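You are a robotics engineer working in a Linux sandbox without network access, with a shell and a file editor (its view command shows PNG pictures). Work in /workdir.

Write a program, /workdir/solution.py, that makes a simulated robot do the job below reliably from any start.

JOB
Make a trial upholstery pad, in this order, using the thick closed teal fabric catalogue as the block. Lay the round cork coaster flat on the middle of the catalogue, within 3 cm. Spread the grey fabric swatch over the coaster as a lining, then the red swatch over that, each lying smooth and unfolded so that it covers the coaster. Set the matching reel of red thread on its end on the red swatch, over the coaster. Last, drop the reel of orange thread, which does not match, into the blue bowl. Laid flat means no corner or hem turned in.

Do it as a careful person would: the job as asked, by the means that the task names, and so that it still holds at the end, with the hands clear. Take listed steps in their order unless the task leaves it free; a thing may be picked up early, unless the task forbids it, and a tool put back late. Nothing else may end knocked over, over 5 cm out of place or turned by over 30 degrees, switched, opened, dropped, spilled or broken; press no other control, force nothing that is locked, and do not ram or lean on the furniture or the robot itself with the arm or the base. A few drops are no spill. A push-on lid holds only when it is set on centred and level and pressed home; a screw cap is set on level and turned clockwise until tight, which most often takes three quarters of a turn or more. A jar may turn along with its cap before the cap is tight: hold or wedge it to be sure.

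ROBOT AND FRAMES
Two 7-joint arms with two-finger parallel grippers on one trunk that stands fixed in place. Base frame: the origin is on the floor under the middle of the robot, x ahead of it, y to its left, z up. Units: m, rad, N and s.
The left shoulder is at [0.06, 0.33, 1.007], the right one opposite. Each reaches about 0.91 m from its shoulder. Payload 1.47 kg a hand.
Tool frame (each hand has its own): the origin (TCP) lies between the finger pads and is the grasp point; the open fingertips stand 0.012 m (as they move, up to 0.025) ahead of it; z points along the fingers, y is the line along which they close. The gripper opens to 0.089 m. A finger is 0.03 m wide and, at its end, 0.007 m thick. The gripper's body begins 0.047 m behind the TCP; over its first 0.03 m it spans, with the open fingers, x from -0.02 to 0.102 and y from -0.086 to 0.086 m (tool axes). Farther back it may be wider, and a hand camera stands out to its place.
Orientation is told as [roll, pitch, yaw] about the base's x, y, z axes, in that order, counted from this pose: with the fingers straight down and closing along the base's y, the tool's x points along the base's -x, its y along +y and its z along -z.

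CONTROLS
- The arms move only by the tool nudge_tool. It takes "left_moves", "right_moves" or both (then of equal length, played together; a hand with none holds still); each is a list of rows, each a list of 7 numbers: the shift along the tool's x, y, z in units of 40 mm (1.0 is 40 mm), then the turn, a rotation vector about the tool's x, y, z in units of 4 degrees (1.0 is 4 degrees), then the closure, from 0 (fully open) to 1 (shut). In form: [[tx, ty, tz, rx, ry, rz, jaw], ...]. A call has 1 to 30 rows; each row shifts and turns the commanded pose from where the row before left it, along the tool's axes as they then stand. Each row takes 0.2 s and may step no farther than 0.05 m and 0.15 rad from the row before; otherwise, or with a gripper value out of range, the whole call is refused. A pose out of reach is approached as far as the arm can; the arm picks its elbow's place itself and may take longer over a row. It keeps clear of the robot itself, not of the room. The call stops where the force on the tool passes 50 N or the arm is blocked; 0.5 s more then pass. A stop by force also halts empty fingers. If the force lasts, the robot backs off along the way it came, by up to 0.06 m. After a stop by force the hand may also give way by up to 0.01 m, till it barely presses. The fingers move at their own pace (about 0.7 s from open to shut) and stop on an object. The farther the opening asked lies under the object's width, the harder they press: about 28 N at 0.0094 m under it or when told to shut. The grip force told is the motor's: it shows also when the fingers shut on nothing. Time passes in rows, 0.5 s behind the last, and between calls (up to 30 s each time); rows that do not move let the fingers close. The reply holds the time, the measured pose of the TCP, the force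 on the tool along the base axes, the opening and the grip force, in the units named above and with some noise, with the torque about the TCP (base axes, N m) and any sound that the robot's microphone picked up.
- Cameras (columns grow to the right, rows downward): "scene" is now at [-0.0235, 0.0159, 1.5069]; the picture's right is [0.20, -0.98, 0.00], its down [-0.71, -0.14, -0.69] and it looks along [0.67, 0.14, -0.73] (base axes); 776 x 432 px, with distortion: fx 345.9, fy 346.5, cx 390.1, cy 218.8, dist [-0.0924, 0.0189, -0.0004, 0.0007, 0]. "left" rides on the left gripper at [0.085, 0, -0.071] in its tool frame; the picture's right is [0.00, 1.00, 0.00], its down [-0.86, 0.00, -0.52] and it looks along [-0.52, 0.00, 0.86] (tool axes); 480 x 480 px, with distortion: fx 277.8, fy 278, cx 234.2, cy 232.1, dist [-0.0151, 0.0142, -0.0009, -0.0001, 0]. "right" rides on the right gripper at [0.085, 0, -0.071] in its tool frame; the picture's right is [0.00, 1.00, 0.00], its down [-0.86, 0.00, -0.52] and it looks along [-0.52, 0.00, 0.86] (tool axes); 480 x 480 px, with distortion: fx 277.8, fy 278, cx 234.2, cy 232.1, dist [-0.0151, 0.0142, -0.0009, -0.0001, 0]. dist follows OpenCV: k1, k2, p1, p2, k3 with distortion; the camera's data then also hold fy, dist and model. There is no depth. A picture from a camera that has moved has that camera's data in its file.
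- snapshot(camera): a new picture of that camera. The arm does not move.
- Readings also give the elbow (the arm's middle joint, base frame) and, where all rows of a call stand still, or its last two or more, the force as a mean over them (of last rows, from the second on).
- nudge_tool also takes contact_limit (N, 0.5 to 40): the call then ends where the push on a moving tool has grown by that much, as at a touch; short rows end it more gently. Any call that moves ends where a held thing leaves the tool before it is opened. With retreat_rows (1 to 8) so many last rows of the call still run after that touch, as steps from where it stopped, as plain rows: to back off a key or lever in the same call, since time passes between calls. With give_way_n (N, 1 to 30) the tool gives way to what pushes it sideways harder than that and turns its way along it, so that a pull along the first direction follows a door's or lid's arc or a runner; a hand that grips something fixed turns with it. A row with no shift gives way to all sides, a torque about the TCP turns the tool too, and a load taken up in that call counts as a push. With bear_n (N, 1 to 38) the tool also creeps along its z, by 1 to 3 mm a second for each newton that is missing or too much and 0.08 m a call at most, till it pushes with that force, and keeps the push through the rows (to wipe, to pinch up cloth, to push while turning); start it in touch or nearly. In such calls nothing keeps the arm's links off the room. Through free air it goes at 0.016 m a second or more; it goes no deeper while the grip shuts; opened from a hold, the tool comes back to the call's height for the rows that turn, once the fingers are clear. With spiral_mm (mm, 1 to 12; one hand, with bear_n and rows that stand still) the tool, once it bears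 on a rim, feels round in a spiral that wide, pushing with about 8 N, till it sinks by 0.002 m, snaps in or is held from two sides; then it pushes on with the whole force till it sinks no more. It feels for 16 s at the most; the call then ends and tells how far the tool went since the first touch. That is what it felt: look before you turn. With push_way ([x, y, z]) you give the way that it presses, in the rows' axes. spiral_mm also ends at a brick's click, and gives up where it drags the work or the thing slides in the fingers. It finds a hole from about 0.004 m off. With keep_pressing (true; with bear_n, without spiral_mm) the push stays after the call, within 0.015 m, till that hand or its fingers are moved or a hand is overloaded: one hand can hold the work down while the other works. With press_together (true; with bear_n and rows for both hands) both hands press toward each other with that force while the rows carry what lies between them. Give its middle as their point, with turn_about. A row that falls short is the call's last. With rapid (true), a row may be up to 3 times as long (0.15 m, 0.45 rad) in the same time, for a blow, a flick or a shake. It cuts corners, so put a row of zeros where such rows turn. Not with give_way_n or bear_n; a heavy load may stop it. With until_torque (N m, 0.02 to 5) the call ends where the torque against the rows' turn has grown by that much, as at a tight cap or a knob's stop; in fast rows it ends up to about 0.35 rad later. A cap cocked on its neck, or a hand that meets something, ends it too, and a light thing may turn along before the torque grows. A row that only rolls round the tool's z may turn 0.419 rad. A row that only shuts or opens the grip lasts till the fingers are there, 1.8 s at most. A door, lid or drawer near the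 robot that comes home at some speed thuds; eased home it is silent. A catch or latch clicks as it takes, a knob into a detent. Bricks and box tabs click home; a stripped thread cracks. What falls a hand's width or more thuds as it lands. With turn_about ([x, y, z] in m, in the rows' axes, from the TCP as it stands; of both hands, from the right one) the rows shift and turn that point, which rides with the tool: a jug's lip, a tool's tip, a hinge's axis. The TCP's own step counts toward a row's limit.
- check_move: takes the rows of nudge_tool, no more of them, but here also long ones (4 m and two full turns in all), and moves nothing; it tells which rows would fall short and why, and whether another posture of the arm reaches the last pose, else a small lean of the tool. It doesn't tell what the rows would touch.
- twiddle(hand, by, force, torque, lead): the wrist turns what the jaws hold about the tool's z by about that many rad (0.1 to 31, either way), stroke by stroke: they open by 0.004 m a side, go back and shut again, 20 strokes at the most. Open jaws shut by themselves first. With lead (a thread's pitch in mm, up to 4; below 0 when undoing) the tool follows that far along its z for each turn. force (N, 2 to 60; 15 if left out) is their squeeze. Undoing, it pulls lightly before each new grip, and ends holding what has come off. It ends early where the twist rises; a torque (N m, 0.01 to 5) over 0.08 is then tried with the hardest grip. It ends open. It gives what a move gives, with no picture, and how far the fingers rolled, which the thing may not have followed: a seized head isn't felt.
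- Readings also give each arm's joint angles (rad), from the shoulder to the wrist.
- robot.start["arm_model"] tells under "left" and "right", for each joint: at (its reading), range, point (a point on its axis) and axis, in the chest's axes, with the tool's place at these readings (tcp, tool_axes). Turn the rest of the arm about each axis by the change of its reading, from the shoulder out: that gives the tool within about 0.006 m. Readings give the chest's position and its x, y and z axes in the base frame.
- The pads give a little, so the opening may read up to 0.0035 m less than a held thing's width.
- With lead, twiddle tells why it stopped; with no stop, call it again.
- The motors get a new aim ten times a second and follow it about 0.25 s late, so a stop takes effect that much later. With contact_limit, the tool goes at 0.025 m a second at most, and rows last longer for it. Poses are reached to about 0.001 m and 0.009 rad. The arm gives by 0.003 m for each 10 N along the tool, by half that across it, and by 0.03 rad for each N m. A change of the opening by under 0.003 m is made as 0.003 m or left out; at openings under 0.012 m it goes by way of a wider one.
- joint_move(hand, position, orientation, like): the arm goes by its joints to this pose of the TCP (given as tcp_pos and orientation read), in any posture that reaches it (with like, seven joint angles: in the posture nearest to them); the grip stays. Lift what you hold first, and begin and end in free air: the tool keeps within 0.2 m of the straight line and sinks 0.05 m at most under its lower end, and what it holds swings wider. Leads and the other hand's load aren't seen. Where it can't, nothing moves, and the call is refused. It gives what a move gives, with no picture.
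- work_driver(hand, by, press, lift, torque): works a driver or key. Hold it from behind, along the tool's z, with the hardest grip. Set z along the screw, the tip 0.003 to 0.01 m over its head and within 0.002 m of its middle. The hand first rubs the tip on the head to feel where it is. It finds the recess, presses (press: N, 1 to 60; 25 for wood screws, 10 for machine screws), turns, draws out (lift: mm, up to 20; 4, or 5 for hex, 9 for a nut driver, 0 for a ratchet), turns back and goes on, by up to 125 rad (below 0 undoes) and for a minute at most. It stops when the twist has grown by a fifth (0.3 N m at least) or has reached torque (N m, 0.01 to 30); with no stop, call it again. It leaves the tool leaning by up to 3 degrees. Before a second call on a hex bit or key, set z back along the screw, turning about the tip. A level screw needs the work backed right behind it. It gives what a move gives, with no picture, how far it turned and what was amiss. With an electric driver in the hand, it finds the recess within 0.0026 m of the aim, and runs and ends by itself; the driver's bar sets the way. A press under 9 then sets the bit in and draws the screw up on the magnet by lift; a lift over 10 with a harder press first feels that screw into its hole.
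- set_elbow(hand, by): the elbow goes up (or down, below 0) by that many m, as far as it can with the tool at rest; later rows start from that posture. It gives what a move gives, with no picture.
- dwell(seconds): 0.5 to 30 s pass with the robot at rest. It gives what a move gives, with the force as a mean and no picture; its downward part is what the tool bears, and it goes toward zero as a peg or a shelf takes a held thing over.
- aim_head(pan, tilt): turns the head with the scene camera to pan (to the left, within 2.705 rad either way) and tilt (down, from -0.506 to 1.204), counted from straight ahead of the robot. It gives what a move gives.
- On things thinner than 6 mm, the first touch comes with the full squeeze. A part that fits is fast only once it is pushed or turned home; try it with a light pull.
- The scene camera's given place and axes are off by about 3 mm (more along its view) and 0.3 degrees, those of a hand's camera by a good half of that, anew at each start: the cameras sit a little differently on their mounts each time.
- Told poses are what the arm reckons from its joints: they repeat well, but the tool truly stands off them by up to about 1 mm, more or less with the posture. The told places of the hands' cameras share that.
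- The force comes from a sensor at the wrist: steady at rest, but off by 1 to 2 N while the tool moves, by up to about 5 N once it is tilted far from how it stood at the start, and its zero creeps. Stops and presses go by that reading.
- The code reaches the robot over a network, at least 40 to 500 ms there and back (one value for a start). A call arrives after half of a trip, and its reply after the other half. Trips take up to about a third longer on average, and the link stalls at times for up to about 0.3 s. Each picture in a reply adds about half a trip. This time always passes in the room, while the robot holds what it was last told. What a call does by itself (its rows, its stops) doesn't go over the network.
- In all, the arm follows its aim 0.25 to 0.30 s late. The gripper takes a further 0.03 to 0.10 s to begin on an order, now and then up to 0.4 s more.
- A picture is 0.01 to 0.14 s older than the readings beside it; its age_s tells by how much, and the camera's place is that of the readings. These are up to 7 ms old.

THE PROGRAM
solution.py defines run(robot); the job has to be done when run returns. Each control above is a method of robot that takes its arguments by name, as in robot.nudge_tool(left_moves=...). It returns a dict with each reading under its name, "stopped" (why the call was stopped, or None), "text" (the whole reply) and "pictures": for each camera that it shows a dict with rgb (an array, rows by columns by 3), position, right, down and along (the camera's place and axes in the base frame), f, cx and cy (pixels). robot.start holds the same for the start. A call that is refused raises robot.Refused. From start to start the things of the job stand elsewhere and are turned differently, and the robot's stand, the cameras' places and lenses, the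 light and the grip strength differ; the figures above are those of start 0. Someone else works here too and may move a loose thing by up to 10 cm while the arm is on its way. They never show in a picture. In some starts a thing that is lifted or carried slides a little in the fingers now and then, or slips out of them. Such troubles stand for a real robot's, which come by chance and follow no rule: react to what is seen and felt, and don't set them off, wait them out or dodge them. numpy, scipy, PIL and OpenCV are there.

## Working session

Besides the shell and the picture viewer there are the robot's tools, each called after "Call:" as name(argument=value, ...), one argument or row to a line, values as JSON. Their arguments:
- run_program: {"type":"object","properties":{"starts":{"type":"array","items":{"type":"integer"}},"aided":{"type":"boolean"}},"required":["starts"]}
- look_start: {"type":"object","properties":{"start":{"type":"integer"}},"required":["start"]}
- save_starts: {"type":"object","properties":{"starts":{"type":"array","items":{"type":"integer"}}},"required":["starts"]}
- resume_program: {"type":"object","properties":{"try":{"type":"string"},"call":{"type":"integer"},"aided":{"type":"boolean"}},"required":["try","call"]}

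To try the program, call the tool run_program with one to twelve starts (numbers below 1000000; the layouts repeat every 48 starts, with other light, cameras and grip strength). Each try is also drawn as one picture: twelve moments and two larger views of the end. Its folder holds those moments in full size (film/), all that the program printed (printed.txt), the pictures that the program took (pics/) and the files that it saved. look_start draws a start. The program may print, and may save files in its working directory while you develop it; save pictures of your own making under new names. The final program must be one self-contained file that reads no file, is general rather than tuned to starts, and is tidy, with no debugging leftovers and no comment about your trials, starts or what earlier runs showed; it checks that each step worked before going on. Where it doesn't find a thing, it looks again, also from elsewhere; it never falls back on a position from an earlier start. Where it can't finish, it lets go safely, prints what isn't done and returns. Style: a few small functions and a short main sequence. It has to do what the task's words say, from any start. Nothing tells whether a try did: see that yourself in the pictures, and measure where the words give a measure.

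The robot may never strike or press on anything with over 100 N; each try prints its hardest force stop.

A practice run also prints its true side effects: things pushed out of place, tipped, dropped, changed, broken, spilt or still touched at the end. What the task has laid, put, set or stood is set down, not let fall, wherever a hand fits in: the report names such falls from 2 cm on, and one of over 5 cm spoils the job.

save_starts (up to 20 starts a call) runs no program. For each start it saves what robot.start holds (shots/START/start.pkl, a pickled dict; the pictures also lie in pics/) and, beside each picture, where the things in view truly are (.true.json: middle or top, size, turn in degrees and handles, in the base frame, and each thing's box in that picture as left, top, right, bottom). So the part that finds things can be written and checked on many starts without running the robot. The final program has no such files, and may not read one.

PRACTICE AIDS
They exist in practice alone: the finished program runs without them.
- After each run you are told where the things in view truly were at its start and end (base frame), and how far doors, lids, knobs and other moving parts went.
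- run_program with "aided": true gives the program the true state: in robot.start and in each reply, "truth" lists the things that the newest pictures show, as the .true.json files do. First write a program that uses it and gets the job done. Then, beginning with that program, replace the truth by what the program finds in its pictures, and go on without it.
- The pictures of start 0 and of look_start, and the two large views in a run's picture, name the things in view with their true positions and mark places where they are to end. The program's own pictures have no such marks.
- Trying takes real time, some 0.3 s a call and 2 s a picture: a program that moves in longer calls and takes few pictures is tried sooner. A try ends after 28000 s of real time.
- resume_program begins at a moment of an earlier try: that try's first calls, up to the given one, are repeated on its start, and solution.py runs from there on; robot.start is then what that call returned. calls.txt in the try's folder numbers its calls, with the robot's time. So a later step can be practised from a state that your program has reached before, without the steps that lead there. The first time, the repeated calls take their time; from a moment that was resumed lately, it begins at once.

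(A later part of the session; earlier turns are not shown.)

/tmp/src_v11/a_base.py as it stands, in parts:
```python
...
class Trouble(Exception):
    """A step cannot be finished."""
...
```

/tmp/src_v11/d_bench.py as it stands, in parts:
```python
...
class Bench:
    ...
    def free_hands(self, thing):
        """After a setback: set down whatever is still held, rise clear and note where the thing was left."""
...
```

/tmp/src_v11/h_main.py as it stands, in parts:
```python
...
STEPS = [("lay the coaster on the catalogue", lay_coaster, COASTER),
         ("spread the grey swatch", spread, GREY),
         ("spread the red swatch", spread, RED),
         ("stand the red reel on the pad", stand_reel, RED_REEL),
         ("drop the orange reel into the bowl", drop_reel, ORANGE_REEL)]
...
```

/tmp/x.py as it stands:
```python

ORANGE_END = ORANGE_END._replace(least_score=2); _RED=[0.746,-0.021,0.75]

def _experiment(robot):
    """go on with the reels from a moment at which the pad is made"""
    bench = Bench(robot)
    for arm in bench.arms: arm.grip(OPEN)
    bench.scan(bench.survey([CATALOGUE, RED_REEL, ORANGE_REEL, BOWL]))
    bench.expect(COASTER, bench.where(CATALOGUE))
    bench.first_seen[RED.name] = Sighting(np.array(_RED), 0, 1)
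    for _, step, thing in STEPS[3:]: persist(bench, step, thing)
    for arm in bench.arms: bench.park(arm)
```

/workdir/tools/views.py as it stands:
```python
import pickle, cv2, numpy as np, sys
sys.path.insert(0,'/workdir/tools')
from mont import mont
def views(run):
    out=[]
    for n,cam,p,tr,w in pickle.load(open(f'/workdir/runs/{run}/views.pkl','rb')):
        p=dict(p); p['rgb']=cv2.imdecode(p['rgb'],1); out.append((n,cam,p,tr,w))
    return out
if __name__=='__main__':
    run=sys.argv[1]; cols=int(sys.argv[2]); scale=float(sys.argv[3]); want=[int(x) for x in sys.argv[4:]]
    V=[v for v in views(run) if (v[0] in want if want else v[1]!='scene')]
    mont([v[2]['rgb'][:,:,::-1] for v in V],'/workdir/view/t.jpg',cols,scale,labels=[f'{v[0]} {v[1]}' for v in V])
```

```bash
cd /workdir; cat dev/x15.py; echo ----; cat dev/x14.py; echo ----; cat dev/harness.py; echo ---; cat tools/pads.py; cat build.sh; cat runs/086_start277/log.txt | tail -40; ls runs/086_start277 runs/086_start277/pics
```

```text
def _show(robot, tag):
    robot.snapshot(camera='scene')
    for t in _state['truth']:
        if t['name'] == 'fabric swatch' and t['lies_open'] < 0.995: _log('SHOW', tag, t['centre'], t['lies_open'], t['own_corners'])
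def _experiment(robot):
    bench = Bench(robot); arm = bench.left
    tip, mid = np.array([0.658, 0.201, 0.785]), np.array([0.711, 0.128, 0.766])
    way = bearing(tip - mid)
    axes = aim(way - np.pi, 0.0)
    spot = at_height(tip - 0.004 * heading(way), 0.768)
    pos, axes = tips_at(spot, axes, 0.0)
    arm.move(*arm.sweep((arm.pos, arm.axes), (pos + 0.08 * UP, axes)))
    arm.move((pos + 0.05 * UP, axes, 0.04), (pos, axes), step=0.01)
    robot.snapshot(camera='left')
    arm.grip(0)
    arm.shift(0.2 * UP, step=0.02)
    robot.aim_head(pan=bearing(tip), tilt=0.7)
    _show(robot, 'hang')
    side = bench.right
    ax = aim(rad(80), rad(75))
    side.swing(np.array([0.6, -0.05, 0.93]), ax)
    robot.snapshot(camera='right')
    _show(robot, 'hang')
    z = [0.0] * 6 + [1.0]
    for _ in range(2):
        robot.nudge_tool(left_moves=[[0, 1.5, 0, 0, 0, 0, 1.0], [0, -3.0, 0, 0, 0, 0, 1.0], [0, 3.0, 0, 0, 0, 0, 1.0], [0, -3.0, 0, 0, 0, 0, 1.0], [0, 1.5, 0, 0, 0, 0, 1.0], z], rapid=True)
        robot.snapshot(camera='right')
        _show(robot, 'shaken')
def _verdict(robot): pass
----
def _experiment(robot):
    bench = Bench(robot)
    for arm in bench.arms:
        if arm.pos[2] < 1.0: arm.let_go()
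    bench.scan(bench.survey([CATALOGUE, COASTER, RED, RED_REEL, ORANGE_REEL, BOWL]))
    bench.first_seen[GREY.name] = Sighting(np.array([0.796, 0.089, 0.75]), 0, 1)
    bench.expect(GREY, np.array([0.72, 0.13, 0.75]))
    persist(bench, spread, GREY)
def _verdict(robot): pass
----


# ======== development harness (not part of the final program)
import json as _json, pickle as _pickle, time as _time, traceback as _tb
np.set_printoptions(precision=3, suppress=True, linewidth=200)
_run = run
_LOG = open('log.txt', 'w')
_state = {'truth': [], 't': 0, 'n': 0, 'views': []}
def _log(*a):
    print(f"[{_state['n']:3d} {_state['t']:6.1f}]", *a, file=_LOG); _LOG.flush()
_NAMES = {'catalogue': 'fabric catalogue', 'coaster': 'coaster', 'grey swatch': 'fabric swatch', 'red swatch': 'fabric swatch', 'bowl': 'slop bowl',
          'red reel': 'thread spool', 'orange reel': 'thread spool', "reel's hole": 'thread spool'}
class _Spy:
    def __init__(s, robot): s._r = robot; s.start = robot.start; s.Refused = robot.Refused
    def __getattr__(s, name):
        def call(**kw):
            _state['n'] += 1
            try: r = getattr(s._r, name)(**kw)
            except s.Refused as e:
                _log('REFUSED', name, str(e)[:300]); raise
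            _state['t'] = r.get('t', _state['t'])
            if name == 'snapshot':
                _state['truth'] = r.get('truth', [])
                p = dict(r['pictures'][kw['camera']]); p['rgb'] = cv2.imencode('.png', p['rgb'])[1]
                _state['views'].append((_state['n'], kw['camera'], p, _state['truth'], r.get(kw['camera'] + '_width')))
            extra = [l for l in r['text'].split('\n') if not l.startswith(('t:', 'left_', 'right_', 'chest', 'head pan', 'taken', 'left joints', 'right joints')) and 'changed by as much' not in l]
            side = kw.get('hand') or ('left' if 'left_moves' in kw else 'right' if 'right_moves' in kw else None)
            if side:
                opt = {k: v for k, v in kw.items() if k in ('contact_limit', 'bear_n')}
                if opt or _state.get('phase') == 'reach_for_hem': opt['T'] = np.array(r[side + '_ft_torque'])
                _log(' ', name[:5], side[0], np.array(r[side + '_tcp_pos']), 'w', r[side + '_width'], 'F', np.round(r[side + '_contact_force'], 1), 'q', np.round(r[side + '_joint angles'], 1), 'el', round(r[side + '_elbow'][2], 2), opt or '', ('!! ' + ' | '.join(extra)[:260]) if extra else '')
            return r
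        return call
_find = View.find
def _spy_find(self, thing, near, reach, facing=0.0):
    f = _find(self, thing._replace(least_score=0), near, reach, facing)
    ts = [t for t in _state['truth'] if t['name'] == _NAMES.get(thing.name) and 'centre' in t]
    note = ''
    if ts:
        t = min(ts, key=lambda t: gap(t['centre'], f.at))
        note = f"err {np.round((f.at - t['centre'])[:2] * 1000)} " + ' '.join(f'{k}={t[k]}' for k in ('centre', 'tilt', 'lies_open', 'top_z') if k in t)
    _log('SEE', thing.name, f'{f.score:.2f}', 'ok' if f.score >= thing.least_score else 'NO', f.at, f'{np.degrees(f.turn):.0f}', note)
    return f if f.score >= thing.least_score else None
View.find = _spy_find
def _trace(name):
    fn = globals()[name]
    def wrapped(*a, **k):
        _log('>>', name, a[2].name if name == 'persist' else ''); _state['phase'] = name
        outer = _state.get('step')
        if name == 'persist': _state['step'] = a[2].name
        try: out = fn(*a, **k)
        except (Setback, Trouble) as e:
            _log('<< RAISED', name, repr(e)); raise
        if name == 'persist': _state['step'] = outer
        if name == 'grasp': _log('<< grip lean', round(np.degrees(attitude(out.axes)[1])), 'twist', round(np.degrees(a[1].twist(out.point, out.axes))), 'w', a[1].width, 'top', out.top)
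        if isinstance(out, (bool, np.bool_)): _log('<<', name, out)
        return out
    globals()[name] = wrapped
for _n in ('reach_for_hem push_coaster drag_coaster scoop_coaster set_coaster_down pinch_up drape drape_over_coaster release_and_pat lies_open peel_off put_back take_reel take_toppled_reel take_upturned_reel upper_end grasp carry_reel persist' + ' ' + globals().get('_EXTRA', '')).split():
    if _n in globals(): _trace(_n)
def _verdict_full(robot):
    robot.aim_head(pan=robot.start['head pan, tilt'][0], tilt=0.85); robot.snapshot(camera='scene')
    T = _state['truth']; P = lambda t: np.array(t.get('centre', t.get('top')))
    last = lambda name: [t for v in _state['views'] for t in v[3] if t['name'] == name][-1]
    book, co, bowl = P(last('fabric catalogue')), P(last('coaster')), P(last('slop bowl'))
    out = f'coaster {gap(book, co) * 1000:.0f}'; ok = gap(book, co) < 0.025
    sw = sorted((t for t in T if t['name'] == 'fabric swatch' and gap(P(t), co) < 0.07), key=lambda t: P(t)[2]); ok &= len(sw) == 2
    for t in sw:
        c = np.array(t['own_corners'])[:, :2]; e = np.roll(c, -1, 0) - c; d = co[:2] - c
        m = (abs(e[:, 0] * d[:, 1] - e[:, 1] * d[:, 0]) / norm(e, axis=1)).min() - 0.05
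        out += f" | margin {m * 1000:.0f} open {t['lies_open']} top {t['top_z']}"; ok &= m > 0 and t['lies_open'] > 0.97
    sp = [t for t in T if t['name'] == 'thread spool'] + [t for v in _state['views'][-2:-1] for t in v[3] if t['name'] == 'thread spool']
    r = min(sp, key=lambda t: gap(P(t), co)); o = min(sp, key=lambda t: gap(P(t), bowl))
    out += f" | reel {gap(P(r), co) * 1000:.0f} tilt {r['tilt']} | bowl {gap(P(o), bowl) * 1000:.0f}"; ok &= gap(P(r), co) < 0.025 and r['tilt'] < 5 and gap(P(o), bowl) < 0.05
    text = open('log.txt').read()
    _log('VERDICT', 'GOOD' if ok else 'BAD', out, '| setbacks', text.count('RAISED'), 'slips', text.count('): the held thing left the tool; the commanded pose is now the measured one\')'), 'drapes', text.count('>> drape '), 'pinches', text.count('>> pinch_up'))
def run(robot):
    try: globals().get('_experiment', _run)(_Spy(robot))
    except Exception:
        _log(_tb.format_exc()); print(_tb.format_exc()[-600:])
    try: globals().get("_verdict", _verdict_full)(_Spy(robot))
    except Exception: _log(_tb.format_exc())
    _pickle.dump(_state['views'], open('views.pkl', 'wb'))
---
"""pads.py RUNPREFIX: top-down crops of the pad (last lining, last red swatch, red reel) and of the bowl from a run's own pictures"""
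import sys,json,os; sys.path.insert(0,'/workdir/tools')
from lib import *
import cv2
tiles=[]
for r in runs(*sys.argv[1:]):
    best={}
    for f in sorted(glob.glob(f'/workdir/runs/{r}/pics/*.json')):
        if 'scene' in f or os.path.basename(f).startswith('000'): continue
        p=json.load(open(f)); 
        if not os.path.exists(f[:-5]+'.png'): continue
        p={k:(np.array(v) if isinstance(v,list) else v) for k,v in p.items()}; p['rgb']=cv2.imread(f[:-5]+'.png')[...,::-1]
        if p['position'][2]<0.98: continue
        v=S.View(p,0.0888); eye=p['position']; d=p['along']*np.cos(0.27)-p['down']*np.sin(0.27)
        spot=eye+d*(0.75-eye[2])/d[2]
        n=int(os.path.basename(f)[:3])
        b=v.find(S.CATALOGUE,spot,0.06)
        if not b: continue
        mid=S.at_height(b.at,0.783)
        g,red,w=v.share('grey',mid,0.045),v.share('red',mid,0.045),v.find(S.RED_END,S.at_height(mid,0.786),0.02)
        kind='reel' if w else 'red' if red>0.5 else 'grey' if g>0.5 else None
        if not kind: continue
        x,y=S.grid(0.115,0.115/104); c,s=np.cos(b.turn),np.sin(b.turn)
        px=v.pixels(mid+np.dstack([-(x*c-y*s),-(x*s+y*c),0*x]))
        im=cv2.remap(np.ascontiguousarray(p['rgb'][...,::-1]),px,None,cv2.INTER_CUBIC)
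        cv2.putText(im,f"{r[-3:]} #{n}",(3,13),0,0.45,(0,255,255),1)
        best[kind]=im
    tiles+=[best.get(k,np.zeros((209,209,3),np.uint8)) for k in ('grey','red','reel')]
while len(tiles)%6: tiles.append(np.zeros((209,209,3),np.uint8))
cv2.imwrite('/workdir/view/t.jpg',np.vstack([np.hstack(tiles[i:i+6]) for i in range(0,len(tiles),6)]),[1,90])
#!/bin/bash
# build.sh dev [extra.py] | final
cd /workdir
if [ "$1" = dev ]; then cat src/*.py $2 dev/harness.py > solution.py; else cat src/*.py > solution.py; fi
python3 -c "import ast;ast.parse(open('solution.py').read())"
[  1  168.8]   nudge l [0.661 0.198 0.874] w 0.0888 F [ 0.7 -0.2  1.2] q [ 0.5  0.6 -0.3  1.5  0.2  1.1 -0.9] el 1.22  
[  2  171.3]   nudge l [0.661 0.198 0.793] w 0.0396 F [ 0.5 -0.3  0.2] q [ 0.5  0.7 -0.3  1.6  0.2  0.9 -0.9] el 1.2  
[  4  173.2]   nudge l [0.661 0.198 0.793] w 0.0015 F [ 0.3 -0.2  0.1] q [ 0.5  0.7 -0.3  1.6  0.2  0.9 -0.9] el 1.2  
[  5  176.2]   nudge l [0.66  0.198 0.992] w 0.0015 F [ 0.6 -0.2  0.1] q [ 0.5  0.5 -0.3  1.3  0.2  1.4 -0.8] el 1.24  
[  7  177.8] SHOW hang [0.679, 0.16, 0.924] 0.29 [[0.658, 0.2, 0.991], [0.635, 0.179, 0.902], [0.695, 0.104, 0.854], [0.704, 0.222, 0.896]]
[  8  181.8]   joint r [ 0.6   -0.05   0.931] w 0.0888 F [0.4 0.6 0. ] q [-0.9  1.1  1.4  2.1  0.6  0.4 -2. ] el 1.12  
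[ 10  181.8] SHOW hang [0.678, 0.162, 0.924] 0.28 [[0.658, 0.2, 0.991], [0.633, 0.182, 0.904], [0.691, 0.108, 0.853], [0.704, 0.224, 0.899]]
[ 11  185.3]   nudge l [0.661 0.198 0.993] w 0.0015 F [0.5 0.1 0.3] q [ 0.5  0.5 -0.4  1.3  0.2  1.4 -0.8] el 1.24  
[ 13  185.3] SHOW shaken [0.685, 0.168, 0.924] 0.35 [[0.658, 0.2, 0.991], [0.631, 0.193, 0.907], [0.701, 0.121, 0.848], [0.716, 0.23, 0.905]]
[ 14  188.9]   nudge l [0.66  0.198 0.993] w 0.0015 F [ 0.4 -0.1  0.2] q [ 0.5  0.5 -0.4  1.3  0.2  1.4 -0.8] el 1.24  
[ 16  188.9] SHOW shaken [0.681, 0.166, 0.923] 0.33 [[0.659, 0.2, 0.991], [0.635, 0.2, 0.908], [0.689, 0.115, 0.848], [0.709, 0.223, 0.896]]
runs/086_start277:
calls.txt
film
film.png
log.txt
pics
printed.txt
solution.py
views.pkl

runs/086_start277/pics:
109_left.json
109_left.png
112_left.json
112_left.png
117_scene.json
117_scene.png
119_right.json
119_right.png
120_scene.json
120_scene.png
122_right.json
122_right.png
123_scene.json
123_scene.png
125_right.json
125_right.png
126_scene.json
126_scene.png
```

```bash
cd /workdir; python3 - <<'E'
import cv2,numpy as np
fs=['109_left','112_left','119_right','122_right','125_right']
ims=[cv2.resize(cv2.imread(f'runs/086_start277/pics/{f}.png'),(400,400)) for f in fs]
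ims.append(np.zeros_like(ims[0]))
cv2.imwrite('view/t.jpg',np.vstack([np.hstack(ims[:3]),np.hstack(ims[3:])]))
E
sed -i 's/v=S.View(p,0.0888)/v=S.View(p,np.array([0.18,-0.3,5.1]),0.0888)/' tools/pads.py; cat tools/lib.py
```

```text
import sys,glob,re; sys.path.insert(0,'/workdir/tools')
from views import *
import types
S=types.ModuleType('S'); exec(''.join(open(f).read() for f in sorted(glob.glob('/workdir/src/*.py'))),S.__dict__)
np.set_printoptions(precision=3,suppress=True,linewidth=200)
def log(run): return open(f'/workdir/runs/{run}/log.txt').read().split('\n')
def runs(*pats): return [d.split('/')[-1] for p in pats for d in sorted(glob.glob(f'/workdir/runs/{p}*'))]
def width_at(L,n):
    w=0.0888
    for l in L:
        m=re.match(r'\[\s*(\d+) .* w ([\d.]+) F',l)
        if m and int(m[1])<n: w=float(m[2])
    return w
def phase_at(L,n):
    ph=''
    for l in L:
        m=re.match(r'\[\s*(\d+) .*>> (\w+)',l)
        if m and int(m[1])<n: ph=m[2]
    return ph
def truth(V,n,name):
    for v in sorted(V,key=lambda v:abs(v[0]-n)):
        ts=[t for t in v[3] if t['name']==name and 'centre' in t]
        if ts: return ts

_views=views
def views(run):
    L=log(run); return [(n,cam,p,tr,None if cam=='scene' else width_at(L,n)) for n,cam,p,tr,w in _views(run)]
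import json,os,cv2
def pic(run,n):
    f=glob.glob(f'/workdir/runs/{run}/pics/{n:03d}_*.json')[0]
    p={k:(np.array(v) if isinstance(v,list) else v) for k,v in json.load(open(f)).items()}; p['rgb']=cv2.imread(f[:-5]+'.png')[...,::-1]
    return p
def pics(run): return sorted({int(os.path.basename(f)[:3]) for f in glob.glob(f'/workdir/runs/{run}/pics/*.png')})
```

View /workdir/view/t.jpg

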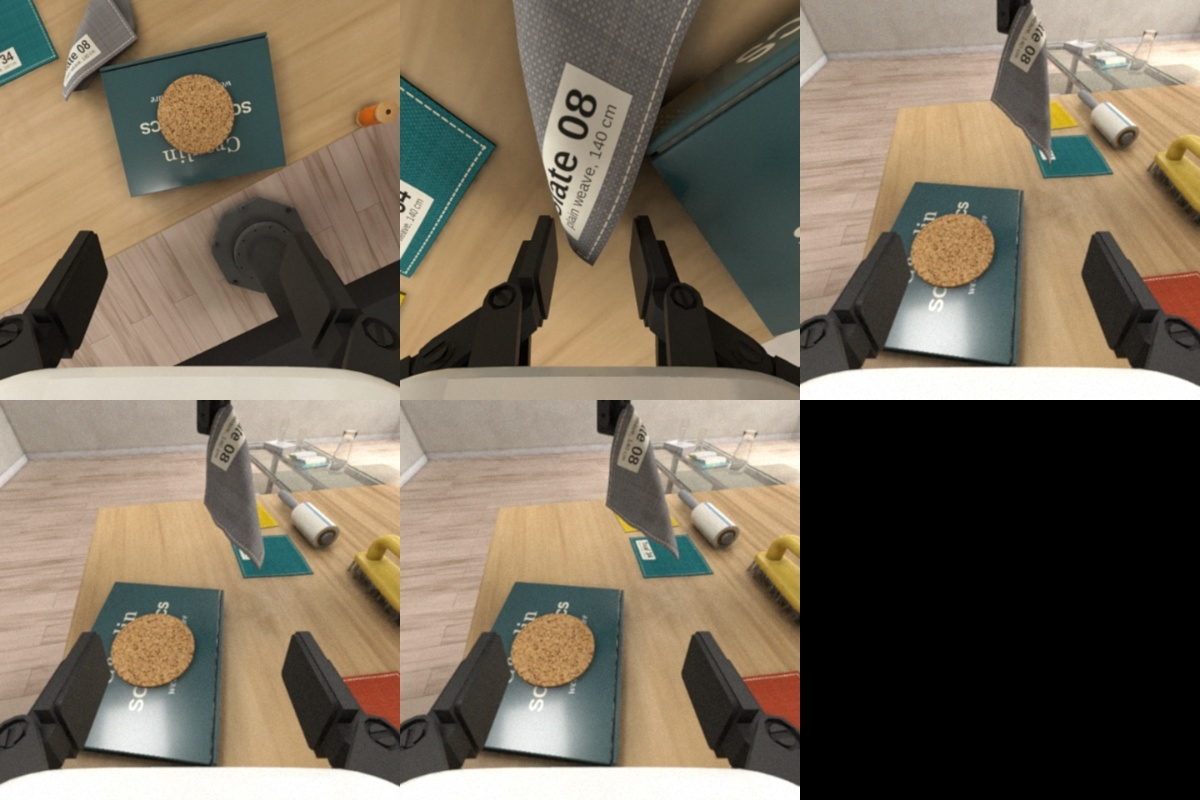

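```bash
cd /workdir; cp src/f_cloth.py /tmp/f_cloth_corner_experiment.py; cp /tmp/src_v11/*.py src/; ./build.sh final; md5sum solution.py; python3 tools/pads.py 083; head -30 runs/083_start277/calls.txt | cut -c1-200; cat dev/inject.py
```

```text
bcb991fb2d215be6b142b9fe2c6f5179  solution.py
1 3.7 s joint_move
2 7.5 s joint_move
3 9.6 s joint_move
4 10.9 s aim_head
5 11.2 s snapshot
6 16.5 s joint_move
7 18.5 s nudge_tool
8 18.8 s snapshot
9 20.7 s nudge_tool
10 21.0 s snapshot
11 24.0 s nudge_tool
12 24.3 s snapshot
13 27.4 s nudge_tool
14 27.7 s snapshot
15 30.6 s nudge_tool
16 30.9 s snapshot
17 32.9 s nudge_tool
18 33.2 s snapshot
19 36.3 s nudge_tool
20 40.4 s nudge_tool
21 41.9 s nudge_tool
22 42.2 s snapshot
23 44.0 s nudge_tool
24 46.2 s nudge_tool
25 48.7 s nudge_tool
26 49.0 s snapshot
27 52.5 s nudge_tool
28 52.8 s snapshot
29 55.3 s nudge_tool
30 57.9 s joint_move

# dev only: let things slip at chosen moments, to practise the recoveries
def _experiment(robot):
    rng = np.random.default_rng(int(abs(robot.start['left_tcp_pos'][0]) * 1e4 + abs(robot.start['right_tcp_pos'][1]) * 1e6) + _SEED)
    left = {}
    for thing, phases in _SLIPS.items():
        for i in rng.choice(len(phases), _COUNT): left.setdefault((thing, phases[i]), []).append(1)
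    nudge = robot.nudge_tool
    class R:
        start = robot.start; Refused = robot.Refused
        def __getattr__(s, n): return getattr(robot, n)
        def nudge_tool(s, **kw):
            key = 'left_moves' if 'left_moves' in kw else 'right_moves'; rows = kw[key]
            ph = (_state.get('step'), _state.get('phase'))
            if left.get(ph) and len(kw) == 1 and len(rows) > 6 and all(r[6] > 0.999 for r in rows):
                left[ph].pop()
                k = int(rng.integers(2, min(len(rows) - 2, 27)))
                w = {'coaster': 0.03, 'grey swatch': 0.014, 'red swatch': 0.014}.get(ph[0], 0.036)
                rows = [list(r) for r in rows[:k + 3]]
                for r in rows[-3:]: r[6] = 1 - w / OPEN
                nudge(**{key: rows})
                r = dict(nudge(**{key: [[0] * 6 + [1 - w / OPEN]] + [[0] * 6 + [1.0]]}))
                r['stopped'] = r['text'] = 'the held thing left the tool'
                _log('!!!! injected slip', ph, k)
                return r
            return nudge(**kw)
    _run(R())
```

View /workdir/view/t.jpg

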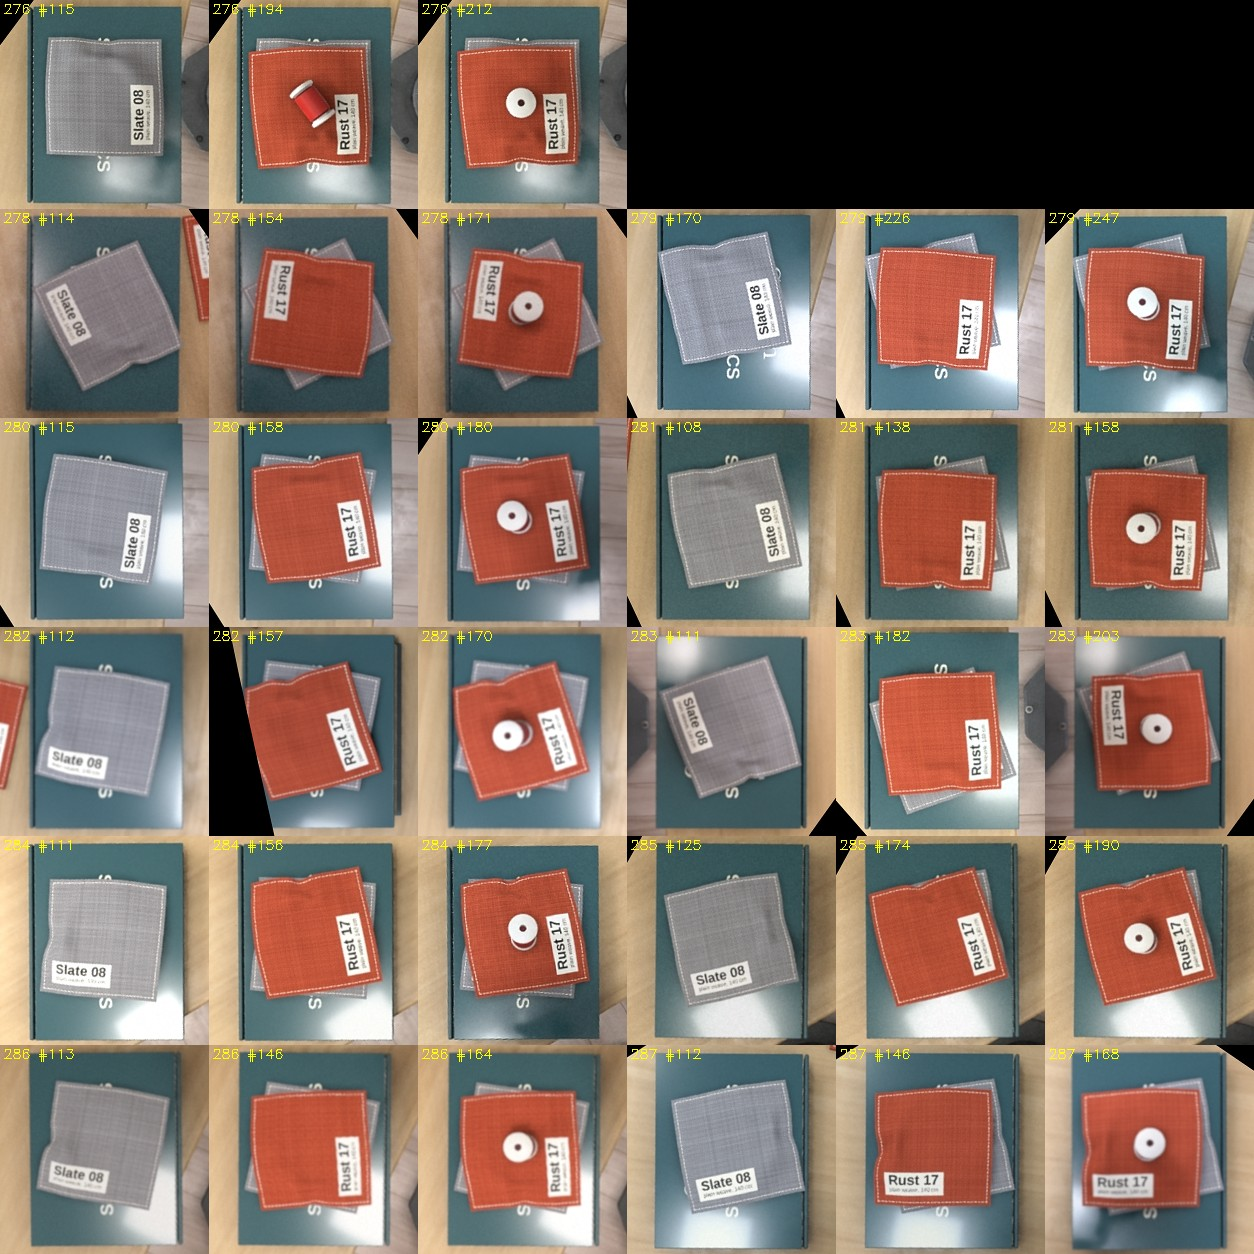

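```bash
cd /workdir; for d in $(grep -l "injected slip ('\(grey\|red\) swatch" runs/*/log.txt | xargs -n1 dirname); do echo "$(basename $d) n=$(grep -c "injected slip ('\(grey\|red\) swatch" $d/log.txt) $(grep VERDICT $d/log.txt | cut -d']' -f2 | cut -c9-14) $(grep VERDICT $d/log.txt | grep -o 'pinches.*') $(head -c 90 $d/printed.txt | tr '\n' ' ')"; done | tail -80
```

```text
025_start11 n=2  GOOD  pinches 4 
025_start12 n=2  BAD c pinches 4 Stopped: the red reel is nowhere to be seen. Not done: stand the red reel on the pad; drop
025_start16 n=2  BAD c pinches 4 Stopped: the red reel does not come to its place. Not done: stand the red reel on the pad;
025_start22 n=2  BAD c pinches 4 Stopped: the red reel does not come to its place. Not done: stand the red reel on the pad;
028_start29 n=4  BAD c pinches 9 
028_start30 n=4  BAD c pinches 7 
028_start32 n=4  GOOD  pinches 6 
028_start34 n=4  BAD c pinches 19 Stopped: the red swatch does not come to its place. Not done: spread the red swatch; stand
```

```bash
cd /workdir; for f in runs/*/log.txt; do if ! grep -q "injected" $f; then awk -v r=$(basename $(dirname $f)) '/>> persist/{s=$0; sub(/.*persist /,"",s)} />> /{p=$0; sub(/.*>> /,"",p)} /nudge.*left the tool/{print r, "|", s, "|", p}' $f; fi; done | tail -60; ls runs/*/log.txt | wc -l
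```

```text
017_start14 |  | scoop_coaster
017_start15 |  | pinch_up
020_start20 | red reel | carry_reel 
020_start7 | orange reel | carry_reel 
023_start31 | grey swatch | pinch_up 
023_start31 | red reel | carry_reel 
023_start8 | coaster | scoop_coaster 
026_start22 | red reel | carry_reel 
036_start22 | red reel | carry_reel 
036_start22 | red reel | carry_reel 
041_start106 | red reel | carry_reel 
043_start102 | red reel | carry_reel 
048_start124 | grey swatch | pinch_up 
048_start126 | orange reel | carry_reel 
049_start138 | coaster | scoop_coaster 
049_start140 | coaster | scoop_coaster 
049_start141 | coaster | scoop_coaster 
064_start163 | coaster | scoop_coaster 
071_start184 | grey swatch | drape 
080_start273 | coaster | scoop_coaster 
219
```

```bash
cd /workdir; for d in $(grep -l "injected" runs/*/log.txt | xargs -n1 dirname); do echo "$(basename $d) $(grep -o "injected.*" $d/log.txt | cut -c1-50 | tr '\n' ';' | cut -c1-140) $(grep VERDICT $d/log.txt | cut -d']' -f2 | cut -c9-14)"; done | tail -60; ls dev; for r in 023_start31 048_start124 071_start184; do grep VERDICT runs/$r/log.txt; done
```

```text
025_start11 injected slip ('coaster', 'scoop_coaster') 16;injected slip ('grey swatch', 'drape_over_coaster';injected slip ('red swatch', 'pinch_up') 4;  GOOD 
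025_start12 injected slip ('coaster', 'scoop_coaster') 9;injected slip ('grey swatch', 'drape_over_coaster';injected slip ('red swatch', 'pinch_up') 2;i  BAD c
025_start16 injected slip ('coaster', 'scoop_coaster') 6;injected slip ('grey swatch', 'pinch_up') 3;injected slip ('red swatch', 'drape_over_coaster');  BAD c
025_start22 injected slip ('coaster', 'scoop_coaster') 24;injected slip ('grey swatch', 'pinch_up') 3;injected slip ('red swatch', 'drape_over_coaster')  BAD c
027_start16 injected slip ('red reel', 'carry_reel') 9;injected slip ('red reel', 'carry_reel') 7;  BAD c
027_start24 injected slip ('red reel', 'carry_reel') 6;injected slip ('red reel', 'carry_reel') 12;injected slip ('orange reel', 'carry_reel') 20;  GOOD 
027_start25 injected slip ('red reel', 'carry_reel') 8;injected slip ('red reel', 'carry_reel') 25;injected slip ('orange reel', 'carry_reel') 14;inject  GOOD 
027_start26 injected slip ('red reel', 'carry_reel') 8;injected slip ('red reel', 'carry_reel') 9;injected slip ('orange reel', 'carry_reel') 16;injecte  GOOD 
027_start27 injected slip ('red reel', 'carry_reel') 9;injected slip ('red reel', 'carry_reel') 5;injected slip ('orange reel', 'carry_reel') 6;injected  GOOD 
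028_start29 injected slip ('coaster', 'scoop_coaster') 3;injected slip ('coaster', 'scoop_coaster') 21;injected slip ('grey swatch', 'pinch_up') 4;injec  BAD c
028_start30 injected slip ('coaster', 'scoop_coaster') 14;injected slip ('coaster', 'scoop_coaster') 4;injected slip ('grey swatch', 'pinch_up') 2;injec  BAD c
028_start32 injected slip ('coaster', 'scoop_coaster') 11;injected slip ('coaster', 'scoop_coaster') 8;injected slip ('grey swatch', 'drape') 7;injected  GOOD 
028_start34 injected slip ('coaster', 'scoop_coaster') 14;injected slip ('coaster', 'scoop_coaster') 15;injected slip ('grey swatch', 'drape') 10;inject  BAD c
050_start144 injected slip ('orange reel', 'carry_reel') 11;  GOOD 
050_start145 injected slip ('orange reel', 'carry_reel') 5;  GOOD 
050_start147 injected slip ('orange reel', 'carry_reel') 11;  GOOD 
050_start148 injected slip ('orange reel', 'carry_reel') 16;  GOOD 
050_start149 injected slip ('orange reel', 'carry_reel') 15;  GOOD 
050_start150 injected slip ('orange reel', 'carry_reel') 23;  GOOD 
050_start151 injected slip ('orange reel', 'carry_reel') 14;  GOOD 
050_start152 injected slip ('orange reel', 'carry_reel') 5;  GOOD 
050_start153 injected slip ('orange reel', 'carry_reel') 13;  GOOD 
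050_start154 injected slip ('orange reel', 'carry_reel') 4;  GOOD 
050_start155 injected slip ('orange reel', 'carry_reel') 22;  GOOD 
081_start5001 injected {'scene': array([0.55, 0.55, 0.55]), 'lef;  GOOD 
081_start5002 injected {'scene': array([0.6, 1. , 1.3]), 'left':;  BAD c
081_start5003 injected {'scene': array([0.6, 1. , 1.3]), 'left':;  BAD c
081_start5004 injected {'scene': array([0.8, 1.1, 0.8]), 'left':;  GOOD 
081_start5005 injected {'scene': array([0.55, 0.55, 0.55]), 'lef;  GOOD 
081_start5006 injected {'scene': array([0.75, 0.95, 1.4 ]), 'lef;  GOOD 
081_start5007 injected {'scene': array([0.75, 0.95, 1.4 ]), 'lef;  GOOD 
081_start5008 injected {'scene': array([1.25, 1.25, 1.25]), 'lef;  GOOD 
081_start5009 injected {'scene': array([1.25, 1.25, 1.25]), 'lef;  BAD c
081_start5010 injected {'scene': array([1.3 , 0.95, 0.68]), 'lef;  GOOD 
081_start5011 injected {'scene': array([1.3 , 0.95, 0.68]), 'lef;  BAD c
081_start5012 injected {'scene': array([0.8, 1.1, 0.8]), 'left':;  GOOD 
cloth_only.py
collect.py
e1.py
e2.py
e3.py
e4.py
e5.py
e6.py
e7.py
e8.py
force_back.py
harness.py
inject.py
lib.py
s1.py
x1.py
x10.py
x11.py
x12.py
x13.py
x14.py
x15.py
x2.py
x3.py
x4.py
x5.py
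x6.py
x7.py
x8.py
x9.py
y1.py
y2.py
y3.py
y4.py
y5.py
y6.py
y7.py
[287  651.5] VERDICT BAD coaster 2 | margin 6 open 1.0 top 0.788 | margin 5 open 0.98 top 0.796 | reel 154 tilt 90 | bowl 192 | setbacks 13 slips 2 drapes 7 pinches 4
[175  324.3] VERDICT GOOD coaster 4 | margin 12 open 1.0 top 0.789 | margin 2 open 1.0 top 0.793 | reel 2 tilt 0 | bowl 2 | setbacks 1 slips 1 drapes 4 pinches 3
[162  352.0] VERDICT BAD coaster 5 | margin 5 open 1.0 top 0.788 | margin 9 open 0.99 top 0.793 | reel 247 tilt 0 | bowl 197 | setbacks 2 slips 2 drapes 5 pinches 4
```

```bash
cd /workdir; cat dev/cloth_only.py; cat tools/cl.py; cat tools/verdict.sh tools/story.sh; grep -n "left the tool" -B6 -A3 runs/048_start124/log.txt | cut -c1-220 | head -30;  grep -n "left the tool" -B4 -A1 runs/071_start184/log.txt | cut -c1-220 | head -30; sed -n 66,84p runs/083_start277/calls.txt
```

```text
def _experiment(robot):
    STEPS[3:] = []
    _run(robot)
"""cl.py RUN...: crops around the swatch in each overhead view"""
import sys; sys.path.insert(0,'/workdir/tools')
from lib import *
T=[]
for run in runs(*sys.argv[1:]):
    L=log(run); ns={}
    for i,l in enumerate(L):
        if '>> lies_open' in l:
            m=re.match(r'\[\s*(\d+).*SEE \w+ swatch \S+ \S+ \[([^\]]*)\].*?(?:lies_open=([\d.]+)|$)',L[i-1])
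            if m: ns[int(m[1])]=(np.array(m[2].split(),float),m[3])
    for n,cam,p,tr,w in views(run):
        if n in ns:
            at,o=ns[n]; v=S.View(p,np.array([0.18,-0.3,5.1]),w); x,y=S.grid(0.11,0.11/75)
            im=cv2.remap(np.ascontiguousarray(p['rgb'][...,::-1]),v.pixels(at+np.dstack([-x,-y,0*x])),None,cv2.INTER_CUBIC)
            cv2.putText(im,f'{run[9:]} {n} {o}',(2,12),0,0.4,(0,255,255),1); T.append(im)
while len(T)%9: T.append(np.zeros_like(T[0]))
cv2.imwrite('/workdir/view/t.jpg',np.vstack([np.hstack(T[i:i+9]) for i in range(0,len(T),9)]),[1,90])
#!/bin/bash
for p in "$@"; do for d in /workdir/runs/$p*; do echo "$(basename $d) $(grep VERDICT $d/log.txt)"; grep 'RAISED\|injected\|REFUSED\|Traceback\|drape_over_coaster False\|lies_open False\|drag_' $d/log.txt | cut -c1-130 | sed 's/^/      /'; done; done
#!/bin/bash
# story.sh RUN [from-call] [lines]
grep "CORNERS\|TAKE\|SEE\|>>\|<<\|!!\|VERD" /workdir/runs/$1/log.txt | grep -v "SEE catal\|>> lies_open" | uniq | awk -v f=${2:-0} '{n=substr($0,2,3)+0; if(n>=f) print}' | sed -E 's/^\[ *([0-9]+) +[0-9.]+\]/\1/; s/ F \[.*!!/ !!/; s/centre=//; s/lies_open=/o/; s/top_z=/t/' | cut -c1-135 | head -${3:-60}
83-[ 54   95.4]   nudge l [0.793 0.079 0.781] w 0.0273 F [-1.5  1.5  7.7] q [ 0.6  1.  -0.3  1.3 -0.1  0.3  0.6] el 1.12 {'bear_n': 8.0, 'T': array([ 0.02,  0.09, -0.05])} 
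84-[ 55   96.2]   nudge l [0.793 0.079 0.782] w 0.0273 F [-1.6  1.7  8.1] q [ 0.6  1.  -0.3  1.3 -0.1  0.3  0.6] el 1.12 {'T': array([-0.13,  0.09, -0.09])} 
85-[ 56   98.0]   nudge l [0.793 0.079 0.782] w 0.0273 F [-1.4  1.6  7.7] q [ 0.6  1.  -0.3  1.3 -0.1  0.3  0.6] el 1.12 {'bear_n': 8.0, 'T': array([-0.12,  0.08, -0.09])} 
86-[ 57   98.0] SEE grey swatch 0.55 ok [0.796 0.039 0.75 ] 1 err [-1.  1.] centre=[0.797, 0.038, 0.751] lies_open=1.0 top_z=0.752
87-[ 57   98.0] >> pinch_up 
88-[ 58  101.7]   nudge l [0.794 0.08  0.781] w 0.0016 F [-1.5  2.1  8.2] q [ 0.6  1.  -0.3  1.3 -0.1  0.3  0.5] el 1.12 {'bear_n': 8.0, 'T': array([-0.06,  0.1 , -0.08])} 
89:[ 59  103.0]   nudge l [0.792 0.064 0.825] w 0.0 F [0.3 0.9 0.3] q [ 0.6  1.  -0.3  1.3 -0.1  0.4  0.6] el 1.14  !! stopped in row 3 (left hand): the held thing left the tool; the commanded pose is now the measured on
90:[ 59  103.0] << RAISED pinch_up Setback('stopped in row 3 (left hand): the held thing left the tool; the commanded pose is now the measured one')
91-[ 60  104.4]   nudge l [0.792 0.064 0.825] w 0.0229 F [0.2 1.2 0.2] q [ 0.6  1.  -0.3  1.3 -0.1  0.4  0.6] el 1.14  
92-[ 61  106.6]   nudge l [0.791 0.062 0.944] w 0.0889 F [0.  1.2 0.1] q [ 0.6  0.8 -0.3  1.2 -0.1  0.6  0.5] el 1.18  
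93-[ 62  109.1]   nudge l [0.481 0.177 1.001] w 0.0889 F [-0.2  0.7  0.2] q [ 0.6 -0.4 -0.2  2.4 -0.2  0.7  0.1] el 1.3  
91-[ 60  133.6]   nudge l [ 0.574 -0.063  0.963] w 0.0008 F [ 0.   0.4 -0.3] q [ 1.3  0.4 -0.6  1.8 -0.3  0.6  1.1] el 1.26  
92-[ 60  133.6] !!!! forced put-back
93-[ 60  133.6] >> put_back 
94-[ 60  133.6] >> drape 
95:[ 61  137.8]   nudge l [0.84  0.043 0.928] w 0.0 F [0.  0.5 0. ] q [ 0.5  1.1 -0.3  0.7  0.   0.8  0.5] el 1.09  !! stopped in row 15 (left hand): the held thing left the tool; the commanded pose is now the measured o
96:[ 61  137.8] << RAISED drape Setback('stopped in row 15 (left hand): the held thing left the tool; the commanded pose is now the measured one')
97:[ 61  137.8] << RAISED put_back Setback('stopped in row 15 (left hand): the held thing left the tool; the commanded pose is now the measured one')
98-[ 62  139.4]   nudge l [0.84  0.043 0.928] w 0.0228 F [ 0.   0.4 -0.1] q [ 0.5  1.1 -0.3  0.7  0.   0.8  0.5] el 1.09  
66 130.1 s nudge_tool
67 130.3 s snapshot
68 132.0 s nudge_tool
69 132.3 s snapshot
70 134.8 s nudge_tool
71 135.2 s snapshot
72 137.7 s nudge_tool
73 141.9 s nudge_tool
74 143.9 s nudge_tool
75 145.0 s nudge_tool
76 147.0 s nudge_tool
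77 147.3 s snapshot
78 155.2 s nudge_tool
79 157.7 s nudge_tool
80 159.7 s nudge_tool
81 161.4 s nudge_tool
82 163.6 s nudge_tool
83 165.7 s nudge_tool
84 166.0 s snapshot
```

```bash
cd /workdir; cat > dev/x16.py <<'E'
_SEED, _COUNT = 7, 1
_P = ['peel_off', 'drape_over_coaster', 'drape_over_coaster', 'drape_over_coaster', 'drape']
_SLIPS = {'grey swatch': _P, 'red swatch': _P}
STEPS[3:] = []
def persist(bench, step, thing):
    for _ in range(7):
        try:
            if step(bench, thing):
                return
        except (Setback, bench.robot.Refused):
            bench.free_hands(thing)
    raise Trouble(f"the {thing.name} does not come to its place")
E
cat dev/x16.py dev/inject.py > /tmp/x.py; ./build.sh dev /tmp/x.py
```

```text
(no output)
```

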